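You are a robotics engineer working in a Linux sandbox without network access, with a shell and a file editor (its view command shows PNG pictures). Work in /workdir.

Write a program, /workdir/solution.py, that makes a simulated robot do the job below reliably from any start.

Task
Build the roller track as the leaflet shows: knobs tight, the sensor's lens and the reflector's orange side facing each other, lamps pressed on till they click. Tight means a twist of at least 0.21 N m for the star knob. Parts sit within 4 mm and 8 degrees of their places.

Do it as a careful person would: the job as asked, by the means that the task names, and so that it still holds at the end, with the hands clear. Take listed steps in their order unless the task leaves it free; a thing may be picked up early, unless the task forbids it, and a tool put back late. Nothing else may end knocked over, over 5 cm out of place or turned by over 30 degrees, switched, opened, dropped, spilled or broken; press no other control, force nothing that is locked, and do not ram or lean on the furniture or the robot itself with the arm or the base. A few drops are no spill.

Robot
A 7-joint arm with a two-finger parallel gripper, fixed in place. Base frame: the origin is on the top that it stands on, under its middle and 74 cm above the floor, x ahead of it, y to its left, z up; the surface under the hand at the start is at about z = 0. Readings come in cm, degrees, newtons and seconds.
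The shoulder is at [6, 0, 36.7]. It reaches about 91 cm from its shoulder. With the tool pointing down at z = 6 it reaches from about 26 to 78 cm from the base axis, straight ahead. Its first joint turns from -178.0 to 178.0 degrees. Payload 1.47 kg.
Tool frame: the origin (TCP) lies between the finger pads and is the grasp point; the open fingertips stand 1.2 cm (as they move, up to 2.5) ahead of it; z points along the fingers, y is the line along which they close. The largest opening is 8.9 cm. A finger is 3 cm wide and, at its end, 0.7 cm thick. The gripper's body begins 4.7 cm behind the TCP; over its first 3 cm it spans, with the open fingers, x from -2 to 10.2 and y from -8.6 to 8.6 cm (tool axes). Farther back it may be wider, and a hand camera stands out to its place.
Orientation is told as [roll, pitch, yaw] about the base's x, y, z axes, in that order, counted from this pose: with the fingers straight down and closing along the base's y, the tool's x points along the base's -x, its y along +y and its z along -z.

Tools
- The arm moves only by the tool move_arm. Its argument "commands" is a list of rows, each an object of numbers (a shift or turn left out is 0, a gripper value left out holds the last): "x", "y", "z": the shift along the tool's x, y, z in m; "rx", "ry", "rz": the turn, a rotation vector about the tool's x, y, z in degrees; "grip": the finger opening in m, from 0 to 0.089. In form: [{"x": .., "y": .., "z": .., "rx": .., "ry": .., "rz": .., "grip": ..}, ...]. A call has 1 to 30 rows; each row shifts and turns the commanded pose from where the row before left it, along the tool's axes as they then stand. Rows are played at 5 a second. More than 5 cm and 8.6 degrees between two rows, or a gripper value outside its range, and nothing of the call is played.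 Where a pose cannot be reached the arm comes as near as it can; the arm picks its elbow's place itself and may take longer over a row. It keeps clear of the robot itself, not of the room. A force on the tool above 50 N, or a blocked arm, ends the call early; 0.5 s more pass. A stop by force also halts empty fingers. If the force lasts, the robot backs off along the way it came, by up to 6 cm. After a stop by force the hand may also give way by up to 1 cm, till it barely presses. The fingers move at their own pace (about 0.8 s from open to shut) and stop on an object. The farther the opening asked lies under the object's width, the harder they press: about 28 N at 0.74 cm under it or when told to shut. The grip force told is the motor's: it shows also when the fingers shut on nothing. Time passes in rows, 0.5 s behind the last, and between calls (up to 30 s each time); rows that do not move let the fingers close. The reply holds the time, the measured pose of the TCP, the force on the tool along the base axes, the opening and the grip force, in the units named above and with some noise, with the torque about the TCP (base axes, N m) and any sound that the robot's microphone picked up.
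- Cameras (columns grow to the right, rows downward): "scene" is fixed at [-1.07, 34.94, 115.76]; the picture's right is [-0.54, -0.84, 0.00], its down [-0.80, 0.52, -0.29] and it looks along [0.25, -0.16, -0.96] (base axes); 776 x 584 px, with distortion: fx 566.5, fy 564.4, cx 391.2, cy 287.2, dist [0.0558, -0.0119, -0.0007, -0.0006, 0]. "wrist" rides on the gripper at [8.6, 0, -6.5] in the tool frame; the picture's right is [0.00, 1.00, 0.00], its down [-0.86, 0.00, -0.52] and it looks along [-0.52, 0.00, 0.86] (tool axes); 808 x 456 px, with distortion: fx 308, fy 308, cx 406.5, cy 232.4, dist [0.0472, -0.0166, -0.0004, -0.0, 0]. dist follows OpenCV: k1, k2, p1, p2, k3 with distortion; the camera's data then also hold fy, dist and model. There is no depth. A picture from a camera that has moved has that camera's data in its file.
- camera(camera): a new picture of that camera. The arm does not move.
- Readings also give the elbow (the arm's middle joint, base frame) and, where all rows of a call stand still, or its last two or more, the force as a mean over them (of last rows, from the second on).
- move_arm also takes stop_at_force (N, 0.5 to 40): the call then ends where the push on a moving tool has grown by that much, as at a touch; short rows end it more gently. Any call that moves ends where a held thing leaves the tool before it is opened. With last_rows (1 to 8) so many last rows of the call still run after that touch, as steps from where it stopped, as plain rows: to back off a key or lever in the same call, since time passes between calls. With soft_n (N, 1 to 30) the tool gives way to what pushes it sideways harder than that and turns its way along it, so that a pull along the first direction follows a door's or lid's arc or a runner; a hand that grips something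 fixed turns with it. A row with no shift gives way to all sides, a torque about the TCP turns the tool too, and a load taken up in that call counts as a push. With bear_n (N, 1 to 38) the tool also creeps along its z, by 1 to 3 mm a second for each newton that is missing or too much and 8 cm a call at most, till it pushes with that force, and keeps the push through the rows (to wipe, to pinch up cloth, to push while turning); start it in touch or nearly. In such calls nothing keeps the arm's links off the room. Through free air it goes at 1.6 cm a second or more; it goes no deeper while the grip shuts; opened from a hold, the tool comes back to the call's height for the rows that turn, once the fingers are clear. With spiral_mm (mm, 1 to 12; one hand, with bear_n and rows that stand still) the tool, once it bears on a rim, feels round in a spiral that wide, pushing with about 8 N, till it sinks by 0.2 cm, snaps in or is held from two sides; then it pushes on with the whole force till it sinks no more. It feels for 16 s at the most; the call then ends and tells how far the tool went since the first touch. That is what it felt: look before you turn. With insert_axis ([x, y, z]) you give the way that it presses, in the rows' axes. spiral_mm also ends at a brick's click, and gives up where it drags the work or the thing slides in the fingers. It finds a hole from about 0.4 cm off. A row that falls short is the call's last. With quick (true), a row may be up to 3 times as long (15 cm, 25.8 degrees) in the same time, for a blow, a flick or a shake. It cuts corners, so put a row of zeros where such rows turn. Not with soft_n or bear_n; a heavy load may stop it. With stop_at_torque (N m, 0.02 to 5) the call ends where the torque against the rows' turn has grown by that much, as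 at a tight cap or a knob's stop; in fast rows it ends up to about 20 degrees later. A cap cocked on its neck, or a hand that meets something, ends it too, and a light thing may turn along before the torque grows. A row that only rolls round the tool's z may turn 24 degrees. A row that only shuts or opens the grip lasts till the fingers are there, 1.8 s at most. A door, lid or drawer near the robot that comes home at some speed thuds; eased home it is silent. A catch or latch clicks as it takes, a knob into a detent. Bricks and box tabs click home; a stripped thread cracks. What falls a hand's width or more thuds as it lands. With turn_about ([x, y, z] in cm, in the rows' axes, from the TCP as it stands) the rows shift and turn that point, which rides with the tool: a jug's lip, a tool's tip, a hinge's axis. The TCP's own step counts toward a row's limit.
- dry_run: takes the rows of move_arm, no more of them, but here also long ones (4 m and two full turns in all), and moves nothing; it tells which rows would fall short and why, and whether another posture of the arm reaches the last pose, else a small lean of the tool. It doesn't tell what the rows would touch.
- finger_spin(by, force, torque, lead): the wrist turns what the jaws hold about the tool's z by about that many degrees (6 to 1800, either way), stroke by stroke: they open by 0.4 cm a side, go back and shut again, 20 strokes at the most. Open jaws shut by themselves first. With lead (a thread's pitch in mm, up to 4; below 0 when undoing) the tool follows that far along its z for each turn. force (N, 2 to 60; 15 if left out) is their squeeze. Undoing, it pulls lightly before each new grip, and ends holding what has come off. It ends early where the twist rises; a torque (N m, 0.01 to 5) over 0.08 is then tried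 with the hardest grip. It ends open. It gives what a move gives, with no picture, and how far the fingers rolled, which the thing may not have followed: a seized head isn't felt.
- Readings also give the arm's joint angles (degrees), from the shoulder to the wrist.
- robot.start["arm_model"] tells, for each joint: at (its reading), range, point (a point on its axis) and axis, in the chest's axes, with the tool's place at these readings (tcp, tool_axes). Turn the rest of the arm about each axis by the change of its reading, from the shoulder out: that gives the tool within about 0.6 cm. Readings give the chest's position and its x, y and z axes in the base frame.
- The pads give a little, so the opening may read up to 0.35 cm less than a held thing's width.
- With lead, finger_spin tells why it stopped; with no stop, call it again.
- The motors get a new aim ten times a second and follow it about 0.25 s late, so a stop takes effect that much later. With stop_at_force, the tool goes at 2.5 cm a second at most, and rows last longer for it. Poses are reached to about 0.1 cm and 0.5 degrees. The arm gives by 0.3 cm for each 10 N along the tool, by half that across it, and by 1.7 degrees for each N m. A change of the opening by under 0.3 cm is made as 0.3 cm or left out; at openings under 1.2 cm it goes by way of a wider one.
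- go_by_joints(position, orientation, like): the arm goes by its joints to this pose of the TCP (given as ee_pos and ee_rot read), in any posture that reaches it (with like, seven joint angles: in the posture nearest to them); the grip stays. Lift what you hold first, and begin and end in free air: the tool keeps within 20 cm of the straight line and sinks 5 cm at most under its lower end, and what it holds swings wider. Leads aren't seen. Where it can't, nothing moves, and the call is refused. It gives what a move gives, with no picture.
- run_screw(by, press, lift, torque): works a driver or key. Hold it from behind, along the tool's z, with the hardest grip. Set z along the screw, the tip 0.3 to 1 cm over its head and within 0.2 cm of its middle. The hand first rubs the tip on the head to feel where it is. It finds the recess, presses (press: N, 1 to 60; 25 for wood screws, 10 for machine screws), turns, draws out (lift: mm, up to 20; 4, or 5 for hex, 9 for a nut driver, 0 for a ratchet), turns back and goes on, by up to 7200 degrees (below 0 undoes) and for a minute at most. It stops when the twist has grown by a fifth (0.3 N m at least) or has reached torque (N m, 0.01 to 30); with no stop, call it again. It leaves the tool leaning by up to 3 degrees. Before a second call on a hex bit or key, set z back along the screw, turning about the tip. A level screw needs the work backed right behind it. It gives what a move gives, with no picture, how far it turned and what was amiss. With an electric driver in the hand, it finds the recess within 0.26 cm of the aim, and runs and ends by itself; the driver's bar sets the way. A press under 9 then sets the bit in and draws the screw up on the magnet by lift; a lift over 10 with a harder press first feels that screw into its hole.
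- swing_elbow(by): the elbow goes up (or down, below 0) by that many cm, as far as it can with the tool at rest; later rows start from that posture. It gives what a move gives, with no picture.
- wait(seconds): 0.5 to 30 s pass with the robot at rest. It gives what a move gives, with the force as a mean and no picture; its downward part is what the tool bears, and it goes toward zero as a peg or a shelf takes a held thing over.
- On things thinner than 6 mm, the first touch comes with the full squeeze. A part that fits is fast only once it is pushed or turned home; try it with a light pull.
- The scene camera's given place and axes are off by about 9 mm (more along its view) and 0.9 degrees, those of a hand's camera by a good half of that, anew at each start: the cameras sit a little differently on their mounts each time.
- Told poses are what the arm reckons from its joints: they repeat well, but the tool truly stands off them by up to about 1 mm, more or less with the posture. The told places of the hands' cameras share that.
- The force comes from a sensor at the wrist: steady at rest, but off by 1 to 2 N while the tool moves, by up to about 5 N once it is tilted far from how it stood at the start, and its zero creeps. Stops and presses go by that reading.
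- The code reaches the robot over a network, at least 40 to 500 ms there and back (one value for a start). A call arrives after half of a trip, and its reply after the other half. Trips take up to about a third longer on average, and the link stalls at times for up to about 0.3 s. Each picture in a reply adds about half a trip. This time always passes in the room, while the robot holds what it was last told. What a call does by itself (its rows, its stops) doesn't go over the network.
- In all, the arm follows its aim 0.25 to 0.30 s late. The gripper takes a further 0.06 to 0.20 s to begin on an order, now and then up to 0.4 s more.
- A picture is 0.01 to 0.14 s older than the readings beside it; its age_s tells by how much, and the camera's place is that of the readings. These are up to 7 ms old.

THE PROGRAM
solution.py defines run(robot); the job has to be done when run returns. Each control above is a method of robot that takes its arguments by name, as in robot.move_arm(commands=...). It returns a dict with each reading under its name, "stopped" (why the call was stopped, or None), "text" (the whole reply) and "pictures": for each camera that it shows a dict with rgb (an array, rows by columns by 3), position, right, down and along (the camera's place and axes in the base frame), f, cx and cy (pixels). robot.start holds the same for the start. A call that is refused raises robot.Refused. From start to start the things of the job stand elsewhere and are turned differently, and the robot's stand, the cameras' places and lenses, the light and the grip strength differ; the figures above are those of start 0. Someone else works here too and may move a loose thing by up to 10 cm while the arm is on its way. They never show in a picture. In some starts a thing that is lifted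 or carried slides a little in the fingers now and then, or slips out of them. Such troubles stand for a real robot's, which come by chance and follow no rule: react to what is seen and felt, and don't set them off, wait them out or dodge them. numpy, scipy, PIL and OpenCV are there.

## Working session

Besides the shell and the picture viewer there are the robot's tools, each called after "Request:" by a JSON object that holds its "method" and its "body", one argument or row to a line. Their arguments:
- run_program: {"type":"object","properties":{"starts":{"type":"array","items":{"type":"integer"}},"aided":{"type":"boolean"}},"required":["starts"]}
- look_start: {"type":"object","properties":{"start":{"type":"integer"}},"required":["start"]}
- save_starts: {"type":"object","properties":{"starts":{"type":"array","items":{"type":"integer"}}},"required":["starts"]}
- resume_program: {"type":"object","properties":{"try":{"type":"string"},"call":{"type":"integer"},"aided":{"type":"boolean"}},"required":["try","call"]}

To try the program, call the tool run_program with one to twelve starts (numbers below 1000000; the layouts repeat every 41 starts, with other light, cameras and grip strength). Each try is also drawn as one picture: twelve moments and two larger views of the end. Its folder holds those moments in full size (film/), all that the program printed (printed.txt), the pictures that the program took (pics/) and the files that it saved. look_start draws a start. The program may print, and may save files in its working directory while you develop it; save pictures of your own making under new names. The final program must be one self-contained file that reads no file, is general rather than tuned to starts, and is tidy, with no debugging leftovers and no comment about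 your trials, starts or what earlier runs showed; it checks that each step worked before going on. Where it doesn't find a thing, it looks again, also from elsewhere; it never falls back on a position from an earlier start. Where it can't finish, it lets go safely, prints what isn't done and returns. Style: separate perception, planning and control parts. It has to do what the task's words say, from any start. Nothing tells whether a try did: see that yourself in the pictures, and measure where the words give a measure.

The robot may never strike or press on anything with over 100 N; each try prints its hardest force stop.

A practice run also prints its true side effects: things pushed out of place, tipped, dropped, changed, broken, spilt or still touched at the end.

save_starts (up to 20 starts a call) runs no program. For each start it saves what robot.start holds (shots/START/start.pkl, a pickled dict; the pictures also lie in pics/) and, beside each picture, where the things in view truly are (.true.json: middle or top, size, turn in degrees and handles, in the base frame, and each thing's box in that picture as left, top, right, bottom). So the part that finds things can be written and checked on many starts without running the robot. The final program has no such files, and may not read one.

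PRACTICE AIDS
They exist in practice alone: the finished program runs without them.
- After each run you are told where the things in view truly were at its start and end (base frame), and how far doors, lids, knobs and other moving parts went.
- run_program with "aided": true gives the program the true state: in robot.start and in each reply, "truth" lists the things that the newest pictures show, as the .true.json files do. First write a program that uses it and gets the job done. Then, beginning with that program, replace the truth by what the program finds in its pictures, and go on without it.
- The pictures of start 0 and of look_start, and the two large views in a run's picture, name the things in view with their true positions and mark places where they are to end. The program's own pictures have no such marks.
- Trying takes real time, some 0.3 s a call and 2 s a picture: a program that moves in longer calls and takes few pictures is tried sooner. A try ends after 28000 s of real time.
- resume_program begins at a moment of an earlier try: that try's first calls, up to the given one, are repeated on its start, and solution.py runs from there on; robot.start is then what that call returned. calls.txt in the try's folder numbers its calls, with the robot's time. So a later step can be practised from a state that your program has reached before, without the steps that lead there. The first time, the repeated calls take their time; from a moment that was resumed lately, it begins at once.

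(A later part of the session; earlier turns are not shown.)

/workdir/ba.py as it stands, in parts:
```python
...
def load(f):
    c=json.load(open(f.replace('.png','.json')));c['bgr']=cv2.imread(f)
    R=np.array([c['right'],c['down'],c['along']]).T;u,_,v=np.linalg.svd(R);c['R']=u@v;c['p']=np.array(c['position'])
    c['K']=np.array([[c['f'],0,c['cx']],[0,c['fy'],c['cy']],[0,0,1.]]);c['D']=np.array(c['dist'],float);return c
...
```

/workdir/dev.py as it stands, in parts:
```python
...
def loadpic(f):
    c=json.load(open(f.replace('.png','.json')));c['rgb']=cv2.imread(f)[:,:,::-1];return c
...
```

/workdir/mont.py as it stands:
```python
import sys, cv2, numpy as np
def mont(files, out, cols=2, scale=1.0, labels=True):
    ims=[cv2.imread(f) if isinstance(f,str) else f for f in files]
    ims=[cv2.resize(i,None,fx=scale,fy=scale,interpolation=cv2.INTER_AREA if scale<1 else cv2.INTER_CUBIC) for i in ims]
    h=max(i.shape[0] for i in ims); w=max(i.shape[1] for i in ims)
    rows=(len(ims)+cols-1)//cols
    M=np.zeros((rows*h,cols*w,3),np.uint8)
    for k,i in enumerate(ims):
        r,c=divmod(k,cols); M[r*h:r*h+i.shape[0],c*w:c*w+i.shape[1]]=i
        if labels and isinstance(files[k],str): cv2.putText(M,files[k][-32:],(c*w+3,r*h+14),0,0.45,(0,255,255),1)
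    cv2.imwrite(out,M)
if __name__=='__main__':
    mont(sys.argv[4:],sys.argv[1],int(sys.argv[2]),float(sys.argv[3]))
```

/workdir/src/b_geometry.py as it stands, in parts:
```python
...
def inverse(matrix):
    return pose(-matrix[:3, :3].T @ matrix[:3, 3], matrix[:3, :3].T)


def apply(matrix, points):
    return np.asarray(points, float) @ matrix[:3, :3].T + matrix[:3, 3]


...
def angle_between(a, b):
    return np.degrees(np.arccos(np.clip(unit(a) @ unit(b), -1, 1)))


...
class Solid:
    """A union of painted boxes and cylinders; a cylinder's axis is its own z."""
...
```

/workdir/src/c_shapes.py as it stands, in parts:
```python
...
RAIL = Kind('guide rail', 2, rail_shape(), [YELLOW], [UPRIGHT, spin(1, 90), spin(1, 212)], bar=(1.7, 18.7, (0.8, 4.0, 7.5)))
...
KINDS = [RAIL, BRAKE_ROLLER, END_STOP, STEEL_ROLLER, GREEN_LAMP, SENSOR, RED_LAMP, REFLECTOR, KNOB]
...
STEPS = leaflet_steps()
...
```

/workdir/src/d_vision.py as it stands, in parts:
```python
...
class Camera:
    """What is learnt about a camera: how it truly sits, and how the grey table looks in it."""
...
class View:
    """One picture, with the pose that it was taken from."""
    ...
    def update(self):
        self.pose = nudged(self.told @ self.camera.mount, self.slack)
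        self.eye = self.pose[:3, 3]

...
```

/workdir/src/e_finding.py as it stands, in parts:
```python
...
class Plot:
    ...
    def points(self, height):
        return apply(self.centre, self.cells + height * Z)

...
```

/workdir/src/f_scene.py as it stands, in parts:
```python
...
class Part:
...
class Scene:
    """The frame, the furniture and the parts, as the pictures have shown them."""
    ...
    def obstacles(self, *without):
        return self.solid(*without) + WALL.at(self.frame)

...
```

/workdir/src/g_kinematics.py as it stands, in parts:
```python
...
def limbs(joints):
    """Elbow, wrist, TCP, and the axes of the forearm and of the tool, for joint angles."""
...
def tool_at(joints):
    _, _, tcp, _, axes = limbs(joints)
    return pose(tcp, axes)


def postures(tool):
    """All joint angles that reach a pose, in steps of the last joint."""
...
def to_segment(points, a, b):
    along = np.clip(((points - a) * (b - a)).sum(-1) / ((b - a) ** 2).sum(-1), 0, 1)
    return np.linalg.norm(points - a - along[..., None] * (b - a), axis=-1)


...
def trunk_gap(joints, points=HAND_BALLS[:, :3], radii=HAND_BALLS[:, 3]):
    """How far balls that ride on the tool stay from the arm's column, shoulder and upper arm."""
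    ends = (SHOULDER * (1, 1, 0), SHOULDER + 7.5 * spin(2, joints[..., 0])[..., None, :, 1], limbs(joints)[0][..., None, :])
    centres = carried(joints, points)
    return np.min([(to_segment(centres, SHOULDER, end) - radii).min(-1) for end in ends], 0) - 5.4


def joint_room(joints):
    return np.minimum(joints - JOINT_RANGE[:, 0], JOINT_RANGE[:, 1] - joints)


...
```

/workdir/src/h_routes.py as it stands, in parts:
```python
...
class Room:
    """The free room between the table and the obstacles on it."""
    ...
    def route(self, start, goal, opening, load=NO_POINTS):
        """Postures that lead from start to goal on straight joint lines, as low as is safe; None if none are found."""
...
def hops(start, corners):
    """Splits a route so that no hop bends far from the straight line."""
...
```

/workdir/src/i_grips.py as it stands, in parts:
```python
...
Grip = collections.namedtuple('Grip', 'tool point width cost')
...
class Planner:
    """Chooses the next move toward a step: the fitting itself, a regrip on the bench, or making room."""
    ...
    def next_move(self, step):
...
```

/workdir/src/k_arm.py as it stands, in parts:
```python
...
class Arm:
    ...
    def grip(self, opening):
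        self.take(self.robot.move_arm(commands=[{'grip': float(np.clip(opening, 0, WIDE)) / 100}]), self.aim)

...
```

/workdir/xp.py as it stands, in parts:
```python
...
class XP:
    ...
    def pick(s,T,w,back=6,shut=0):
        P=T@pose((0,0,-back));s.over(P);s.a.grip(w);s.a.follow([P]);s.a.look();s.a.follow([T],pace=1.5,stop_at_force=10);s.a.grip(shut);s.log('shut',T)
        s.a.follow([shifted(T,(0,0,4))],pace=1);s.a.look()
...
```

```bash
cd /workdir && cat >> dev.py <<'EOF'
KN={k.name:k for k in KINDS}
def loadstate(run,call=None,tag='*'):
    fs=sorted(_g.glob(f'/workdir/runs/{run}/state/*_{tag}.pkl'));f=[x for x in fs if call is None or int(os.path.basename(x)[:4])<=call][-1]
    d=pickle.load(open(f,'rb'));sc=None
    if 'frame' in d:
        sc=Scene(d['frame']);sc.furniture=Solid(*d['furniture']);sc.backdrop=Solid(*d['backdrop']);sc.rack=d['rack']
        for a,P,s,st in d['parts']:
            p=Part(KN[a],P,s);p.step=None if st is None else STEPS[st];p.front_known=True;sc.parts.append(p)
        d['held']=None if d['held'] is None else sc.parts[d['held']];d['grip']=d['grip'] and Grip(*d['grip'])
    return d,sc
def loadviews(run,c0,c1):
    """views taken at calls c0..c1"""
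    fs=sorted(_g.glob(f'/workdir/runs/{run}/state/*_look.pkl'));out=[];cam=Camera();cam.calibrated=True
    last=pickle.load(open(fs[-1],'rb'));cam.mount=last['mount'];cam.grey=last['grey']
    for i,f in enumerate(fs):
        if c0<=int(os.path.basename(f)[:4])<=c1:
            d=pickle.load(open(f,'rb'));v=View(loadpic(f'/workdir/runs/{run}/pics/{i+2:03d}_wrist.png'),cam,d['view']['tool'],d['view']['opening']);v.told=d['view']['told'];v.update();v.call=d['call'];v.truth=d['truth'];out.append(v)
    return out
EOF
cat > v/ref.py <<'EOF'
from dev import *
def feats(a,b):
    line=np.linspace(a,b,41);tcp=limbs(line)[2];ch=np.linspace(tcp[0],tcp[-1],41)
    o=postures(tool_at(b));near=np.abs(o-b).max(1).min() if len(o) else None
    return f'{a.round().astype(int)} {b.round().astype(int)} tcp {tcp[0].round()} {tcp[-1].round()} stray {to_segment(tcp,tcp[0],tcp[-1]+1e-6).max():.1f} sink {min(tcp[0,2],tcp[-1,2])-tcp[:,2].min():.1f} trunk {trunk_gap(line).min():.1f} room {joint_room(line).min():.0f} lean {angle_between(tool_at(b)[:3,2],-Z):.0f}'
for run,call,st in (('020_start0',303,11),('020_start1',296,10),('020_start3',None,10)):
    d,sc=loadstate(run,call,'advance');pl=Planner(sc);m=pl.next_move(STEPS[st])
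    if st==11: q0=d['joints'];cs=Room(sc.obstacles()).route(q0,m.pick.empty_joints,m.pick.opening)
    else: q0=m.pick.loaded_joints;cs=Room(sc.obstacles(m.part)).route(q0,m.drop.loaded_joints,.3,apply(inverse(m.grip.tool),RAIL.points[::3]))
    hs=hops(q0,cs);print(run,'stuck at',loadstate(run,call and call+10,'setback')[0]['joints'].round())
    for a,b in zip([q0]+hs,hs): print('  ',feats(a,b))
EOF
./py v/ref.py; grep -c REFUSED runs/020_start8/log.txt; grep "SETBACK\|MOVE" runs/020_start8/log.txt | cut -c1-170 | tail -42
```

```text
020_start0 stuck at [   7.   -4.  -55.  166.  120.   37. -164.]
   [-21  23   0 123   0  35 -22] [ -5  10 -29 144  60  36 -93] tcp [ 51. -18.  13.] [ 42. -18.  14.] stray 0.5 sink 0.0 trunk 26.2 room 37 lean 27
   [ -5  10 -29 144  60  36 -93] [  10   -4  -59  166  120   38 -164] tcp [ 42. -18.  14.] [ 34. -18.  14.] stray 0.7 sink 0.0 trunk 10.7 room 11 lean 50
   [  10   -4  -59  166  120   38 -164] [  13   20  -67  176  123   67 -171] tcp [ 34. -18.  14.] [ 27. -14.   9.] stray 0.8 sink 0.0 trunk 5.0 room 4 lean 50
020_start1 stuck at [ 19.  12. -55. 141. -62.   2. -57.]
   [-30  12  -1 141   0  26 -32] [-28   8  -4 141   1  31 -32] tcp [ 41. -21.  12.] [ 41. -21.  15.] stray 0.0 sink 0.0 trunk 28.4 room 40 lean 0
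   [-28   8  -4 141   1  31 -32] [  0  -5 -17 148 -40  14 -59] tcp [ 41. -21.  15.] [ 50. -12.  24.] stray 1.7 sink 0.0 trunk 24.8 room 33 lean 27
   [  0  -5 -17 148 -40  14 -59] [ 28 -18 -30 156 -82  -3 -87] tcp [ 50. -12.  24.] [48. 10. 29.] stray 2.4 sink 0.0 trunk 17.9 room 25 lean 42
   [ 28 -18 -30 156 -82  -3 -87] [  54    2  -55  143 -116  -26  -97] tcp [48. 10. 29.] [43. 15. 22.] stray 1.8 sink 0.0 trunk 16.9 room 25 lean 31
   [  54    2  -55  143 -116  -26  -97] [  81   22  -79  131 -151  -49 -108] tcp [43. 15. 22.] [36.  8. 21.] stray 2.4 sink 1.5 trunk 16.7 room 24 lean 0
   [  81   22  -79  131 -151  -49 -108] [ 110   36 -115  158 -135  -48 -134] tcp [36.  8. 21.] [25.  5. 18.] stray 0.7 sink 0.0 trunk 7.2 room 23 lean 0
020_start3 stuck at [ 22. -14. -28. 149.  70.  -1. -34.]
   [-28  19  -1 131   1  30 -30] [-21   1  -9 139   0  40 -30] tcp [ 46. -22.  12.] [ 42. -20.  20.] stray 0.4 sink 0.0 trunk 29.6 room 42 lean 0
   [-21   1  -9 139   0  40 -30] [ 29 -14 -35 148  71  -2 -34] tcp [ 42. -20.  20.] [ 52. -11.  30.] stray 2.2 sink 0.0 trunk 21.4 room 33 lean 44
   [ 29 -14 -35 148  71  -2 -34] [ 79 -29 -60 158 142 -44 -39] tcp [ 52. -11.  30.] [25.  0. 18.] stray 2.4 sink 0.0 trunk 6.3 room 23 lean 0
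28
   285 #147  SETBACK the steel roller slipped out of the fingers []
   306 #161   MOVE steel roller at [-23.6  40.8   1.2] -> roller 6 lean 0,0 cost 0.3,0.2,0.5 op 4.3,3.2 ways 2
   344 #180   MOVE brake roller at [-4.7 37.5  2.4] -> roller 7 lean 0,0 cost 0.0,1.7,0.5 op 4.3,3.2 ways 2
   384 #199   MOVE brake roller at [ 7.9 37.1  2.4] -> roller 8 lean 0,0 cost 0.0,1.7,0.6 op 4.3,3.2 ways 2
   420 #218   MOVE end stop at [19.7 36.7  4.3] -> end stop lean 12,12 cost 0.0,1.2,0.3 op 2.2,2.2 ways 2
   461 #237   MOVE guide rail at [  0.8 -25.1   1.2] -> far guide rail lean 12,12 cost 5.6,3.4,1.5 op 1.4,1.5 ways 2
   474 #243  SETBACK the guide rail slipped out of the fingers []
   495 #257   MOVE guide rail at [  0.8 -25.1   1.2] -> far guide rail lean 12,12 cost 5.6,2.5,1.5 op 1.4,1.5 ways 2
   538 #276   MOVE guide rail at [  4.6 -32.    1.2] -> near guide rail lean 0,0 cost 0.3,0.3,1.7 op 2.1,2.1 ways 2
   575 #295   MOVE star knob at [ 19.7 -38.6   1.5] -> [ 20. -28.   0.] lean 50,40 cost 0.7,6.0,3.5 op 4.8,4.8 ways 2
   614 #315   MOVE star knob at [ 20.  -28.1   1.9] -> star knob 1 lean 0,0 cost 0.3,0.0,0.0 op 4.8,4.8 ways 2
   810 #336   MOVE star knob at [ 13.4 -53.9   1.5] -> [ 20. -28.   0.] lean 50,40 cost 0.7,6.1,3.5 op 4.8,4.8 ways 2
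   838 #349  SETBACK the star knob slipped out of the fingers []
   862 #365   MOVE star knob at [ 20.1 -28.1   1.9] -> star knob 2 lean 0,0 cost 0.3,0.0,0.0 op 4.8,4.8 ways 2
  1058 #386   MOVE star knob at [-20.5 -45.8   1.5] -> [ 16. -28.  -0.] lean 40,50 cost 0.7,3.6,5.4 op 3.8,4.2 ways 2
  1097 #406   MOVE star knob at [ 16.1 -28.1   1.9] -> star knob 3 lean 0,0 cost 0.3,0.0,0.0 op 4.8,4.8 ways 2
  1293 #428   MOVE star knob at [-16.4 -48.9   1.5] -> [ 16. -28.  -0.] lean 31,60 cost 0.7,4.5,8.8 op 4.8,4.2 ways 2
  1336 #449   MOVE star knob at [ 16.1 -28.    1.9] -> star knob 4 lean 0,0 cost 0.3,0.0,1.0 op 4.8,4.8 ways 2
  1357 #460  SETBACK the arm did not get through []
  1375 #471   MOVE star knob at [ 20.1 -28.1   1.9] -> star knob 4 lean 0,0 cost 0.3,0.0,1.0 op 4.8,4.8 ways 2
  1393 #482  SETBACK the arm did not get through []
  1411 #493   MOVE star knob at [ 20.2 -28.1   1.9] -> star knob 4 lean 0,0 cost 0.3,0.0,1.0 op 4.8,4.8 ways 2
  1428 #504  SETBACK the arm did not get through []
  1447 #515   MOVE star knob at [ 20.1 -28.1   1.9] -> star knob 4 lean 0,0 cost 0.3,0.0,1.0 op 4.8,4.8 ways 2
  1464 #526  SETBACK the arm did not get through []
  1483 #537   MOVE star knob at [ 20.2 -28.2   1.9] -> star knob 4 lean 0,0 cost 0.3,0.0,1.0 op 4.8,4.8 ways 2
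  1500 #548  SETBACK the arm did not get through []
  1519 #559   MOVE star knob at [ 20.2 -28.1   1.9] -> star knob 4 lean 0,0 cost 0.3,0.0,1.0 op 4.8,4.8 ways 2
  1537 #570  SETBACK the arm did not get through []
  1555 #581   MOVE star knob at [ 20.2 -28.1   1.9] -> star knob 4 lean 0,0 cost 0.3,0.0,1.0 op 4.8,4.8 ways 2
  1573 #592  SETBACK the arm did not get through []
  1592 #603   MOVE star knob at [ 20.1 -28.1   1.9] -> star knob 4 lean 0,0 cost 0.3,0.0,1.0 op 4.8,4.8 ways 2
  1609 #614  SETBACK the arm did not get through []
  1627 #625   MOVE star knob at [ 20.2 -28.1   1.9] -> star knob 4 lean 0,0 cost 0.3,0.0,1.0 op 4.8,4.8 ways 2
  1645 #636  SETBACK the arm did not get through []
  1664 #647   MOVE star knob at [ 20.1 -28.2   1.9] -> star knob 4 lean 0,0 cost 0.3,0.0,1.0 op 4.8,4.8 ways 2
  1862 #670   MOVE reflector at [ 19.5 -46.4   4. ] -> reflector lean 0,0 cost 0.0,0.1,0.0 op 5.0,5.0 ways 2
  1898 #688   MOVE sensor at [ -7.2 -55.3   4. ] -> sensor lean 0,0 cost 0.0,0.0,1.8 op 3.8,3.8 ways 2
  1947 #713   MOVE green lamp at [  4.2 -54.6   1.9] -> [ 20. -28.   0.] lean 40,50 cost 0.3,3.6,5.4 op 5.5,5.5 ways 2
  1989 #734   MOVE green lamp at [ 19.9 -28.1   2. ] -> green lamp lean 0,0 cost 0.0,0.0,0.0 op 5.5,5.5 ways 2
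  2029 #754   MOVE red lamp at [ -8.2 -51.8   1.9] -> [ 20. -28.   0.] lean 40,50 cost 0.3,3.6,5.4 op 5.5,5.5 ways 2
  2066 #773   MOVE red lamp at [ 20.1 -28.    1.8] -> red lamp lean 0,0 cost 0.0,0.0,0.0 op 5.5,5.5 ways 2
```

```bash
cd /workdir && ls && wc -l src/*.py && cat build.py hooks.py
```

```text
__pycache__
ba.py
build.py
dev.py
ex.py
geo0.py
he0.npy
hooks.py
kin.py
m0.py
m1.py
mont.py
pfit.py
pics
poses0.pkl
py
rect.py
runs
shots
solution.py
src
start0
t.py
v
xp.py
    17 src/a_head.py
   248 src/b_geometry.py
   205 src/c_shapes.py
   296 src/d_vision.py
   283 src/e_finding.py
   160 src/f_scene.py
   148 src/g_kinematics.py
   151 src/h_routes.py
   260 src/i_grips.py
    86 src/k_arm.py
   359 src/m_job.py
  2213 total
import glob,sys
s=''.join(open(f).read() for f in sorted(glob.glob('/workdir/src/*.py')))
if 'dev' in sys.argv: s+='\nimport sys\n'+open('/workdir/hooks.py').read()+''.join(open(f).read() for f in sys.argv[2:])
open('/workdir/solution.py','w').write(s)
"""dev logging: exec'd after the sources. Writes log.txt and state/*.pkl in the cwd."""
import os,pickle,time as _time,traceback as _tb
class _L: f=None;t=0;calls=0;pics=0;w=None;truth=None
def log(*a):
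    if _L.f is None: _L.f=open('log.txt','w');os.makedirs('state',exist_ok=True)
    print(f'{_L.t:6.0f} #{_L.calls:<4}',*[np.round(x,2) if isinstance(x,(float,np.floating,np.ndarray)) else x for x in a],file=_L.f,flush=True)
def loc(p):
    return apply(inverse(_L.w.scene.frame),p) if _L.w and _L.w.scene else p
class Proxy:
    def __init__(s,r): s.r=r;s.start=r.start;s.Refused=r.Refused
    def __getattr__(s,n):
        def f(**k):
            try: rep=getattr(s.r,n)(**k)
            except s.r.Refused as e: _L.calls+=1;log('   REFUSED',n,str(e)[:150]);raise
            _L.calls+=1;_L.t=rep.get('t',_L.t)
            if n=='camera': _L.truth=rep.get('truth')
            if 'ee_pos' in rep:
                tx=rep['text'];h=re.findall(r'heard[^|\n]*',tx)
                if rep['stopped'] or h or n=='finger_spin' or 'bear_n' in k:
                    log('     ',n,{a:b for a,b in k.items() if a not in('commands','like','position','orientation','insert_axis')},loc(np.array(rep['ee_pos'])),'w',rep['width'],'F',rep['wrist_force'],str(rep['stopped'])[:90],h,re.findall(r'fingers rolled[^|]*\| strokes[^|]*',tx), tx[-200:].replace('\n',' ') if 'bear_n' in k else '')
            return rep
        return f
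def _wrap(cls,name,before=None,after=None):
    o=getattr(cls,name)
    def f(self,*a,**k):
        if before: before(self,*a,**k)
        t=_time.process_time();r=o(self,*a,**k)
        if after: after(self,r,_time.process_time()-t,*a,**k)
        return r
    setattr(cls,name,f)
def dumpstate(tag,view=None):
    w=_L.w;sc=w.scene
    d=dict(tag=tag,call=_L.calls,mount=w.arm.camera.mount,grey=w.arm.camera.grey,seat=w.arm.seat,joints=w.arm.joints,opening=w.arm.opening,truth=_L.truth,fixed=[STEPS.index(s) for s in w.fixed])
    if view: d['view']=dict(told=view.told,tool=view.tool,opening=view.opening,focal=view.focal,middle=view.middle,bend=view.bend)
    if sc: d.update(frame=sc.frame,furniture=sc.furniture.fields(),backdrop=sc.backdrop.fields(),rack=sc.rack,parts=[(p.kind.name,p.pose,p.score,p.step and STEPS.index(p.step)) for p in sc.parts],
        held=sc.parts.index(w.held) if w.held in sc.parts else None,grip=w.grip and tuple(w.grip),failures=w.planner.failures)
    pickle.dump(d,open(f'state/{_L.calls:04d}_{tag}.pkl','wb'))
def _lean(T): return int(round(angle_between(T[:3,2],-Z)))
def _mv(m): return 'None' if not m else f"{m.part.kind.name} at {np.round(loc(m.part.middle()),1)} -> {m.step.name if m.step else np.round(loc(m.drop.place[:3,3]),0)} lean {_lean(m.pick.tool) if m.pick else '-'},{_lean(m.drop.tool)} cost {m.grip.cost:.1f},{m.pick.cost if m.pick else 0:.1f},{m.drop.cost:.1f} op {m.pick.opening if m.pick else 0:.1f},{m.drop.opening:.1f} ways {len(m.pick.loaded) if m.pick else 0}"
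def _terr(kind,P):
    c=[np.array(t['centre']) for t in (_L.truth or []) if kind.name.split()[-1] in t['name']] if isinstance(_L.truth,list) else []
    d=min((apply(P,kind.middle)-x for x in c),key=np.linalg.norm,default=None)
    return '' if d is None or np.linalg.norm(d)>3 else f'err {np.round(d,2)}'
_wrap(Worker,'__init__',after=lambda s,r,t,*a:setattr(_L,'w',s))
_wrap(Arm,'look',after=lambda s,r,t:dumpstate('look',r))
_wrap(Job,'advance',before=lambda s,st:(log('ADVANCE',st.name),dumpstate('advance')))
_wrap(Job,'recover',before=lambda s,e:(log('SETBACK',str(e),[(p.kind.name,np.round(loc(p.middle()),1)) for p in e.doubtful]),dumpstate('setback')))
_wrap(Job,'survey',before=lambda s:log('SURVEY'))
_wrap(Worker,'look_again',before=lambda s,parts,spot,*a,**k:log(' look_again',[p.kind.name for p in parts],loc(spot)))
_wrap(Worker,'approach',before=lambda s,m:log(' MOVE',_mv(m)))
_wrap(Worker,'grasp',after=lambda s,r,t,m:log('  grasped w',s.arm.opening))
_wrap(Worker,'set_down',before=lambda s:log(' set_down'))
_wrap(Worker,'lower',after=lambda s,r,t,tool:log('  lowered, above',r))
_wrap(Planner,'next_move',after=lambda s,r,t,st:(t>5 or not r) and log(' planned',bool(r),'cpu',t))
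_wrap(Scene,'search',before=lambda s,*a,**k:setattr(s,'_old',list(s.parts)),after=lambda s,r,t,v,*a,**k:log('  search',len(v),'views cpu',t,[(p.kind.name,np.round(loc(p.middle()),1).tolist(),round(float(p.pose[2,2]),2),round(float(p.score),2))+(() if p.front_known else ('front?',)) for p in s.parts if p not in s._old],'MISSING' if any(map(s.missing,KINDS)) else '',[k.name for k in KINDS if s.missing(k)]))
_wrap(Scene,'displaced',after=lambda s,r,t,v:r and log('  DISPLACED',[p.step.name for p in r]))
def _rf(s,r,t,p,v):
    if sys._getframe(2).f_code.co_name in('approach','leave','grasp') or r[1]<.3: log('  refit',sys._getframe(2).f_code.co_name,p.kind.name,'score',r[1],'moved',np.array(apart(p.pose@pose(p.kind.middle),r[0]@pose(p.kind.middle))),_terr(p.kind,r[0]))
_wrap(Scene,'refitted',after=_rf)
def _hp(s,r,t,p,g,v):
    d=difference(pose(),inverse(r[0])@g.tool);pt=apply(inverse(r[0]),g.point)-apply(inverse(g.tool),g.point)
    log('  held score',r[1],'shift',pt,'turn',np.degrees(d[3:]),_terr(p.kind,v.tool@inverse(r[0])))
_wrap(Scene,'held_pose',after=_hp)
_wrap(Scene,'frame_near',after=lambda s,r,t,st,v,h:log('  frame',(r@st.place)[:3,3]-(s.frame@st.place)[:3,3],np.degrees(difference(s.frame,r)[3:])))
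_run=run
def run(robot):
    np.set_printoptions(precision=2,suppress=True,linewidth=250)
    log('start')
    try: _run(Proxy(robot))
    except Exception: log(_tb.format_exc());raise
    log('END frame',_L.w.scene.frame[:3,3],heading(_L.w.scene.frame[:3,0]))
```

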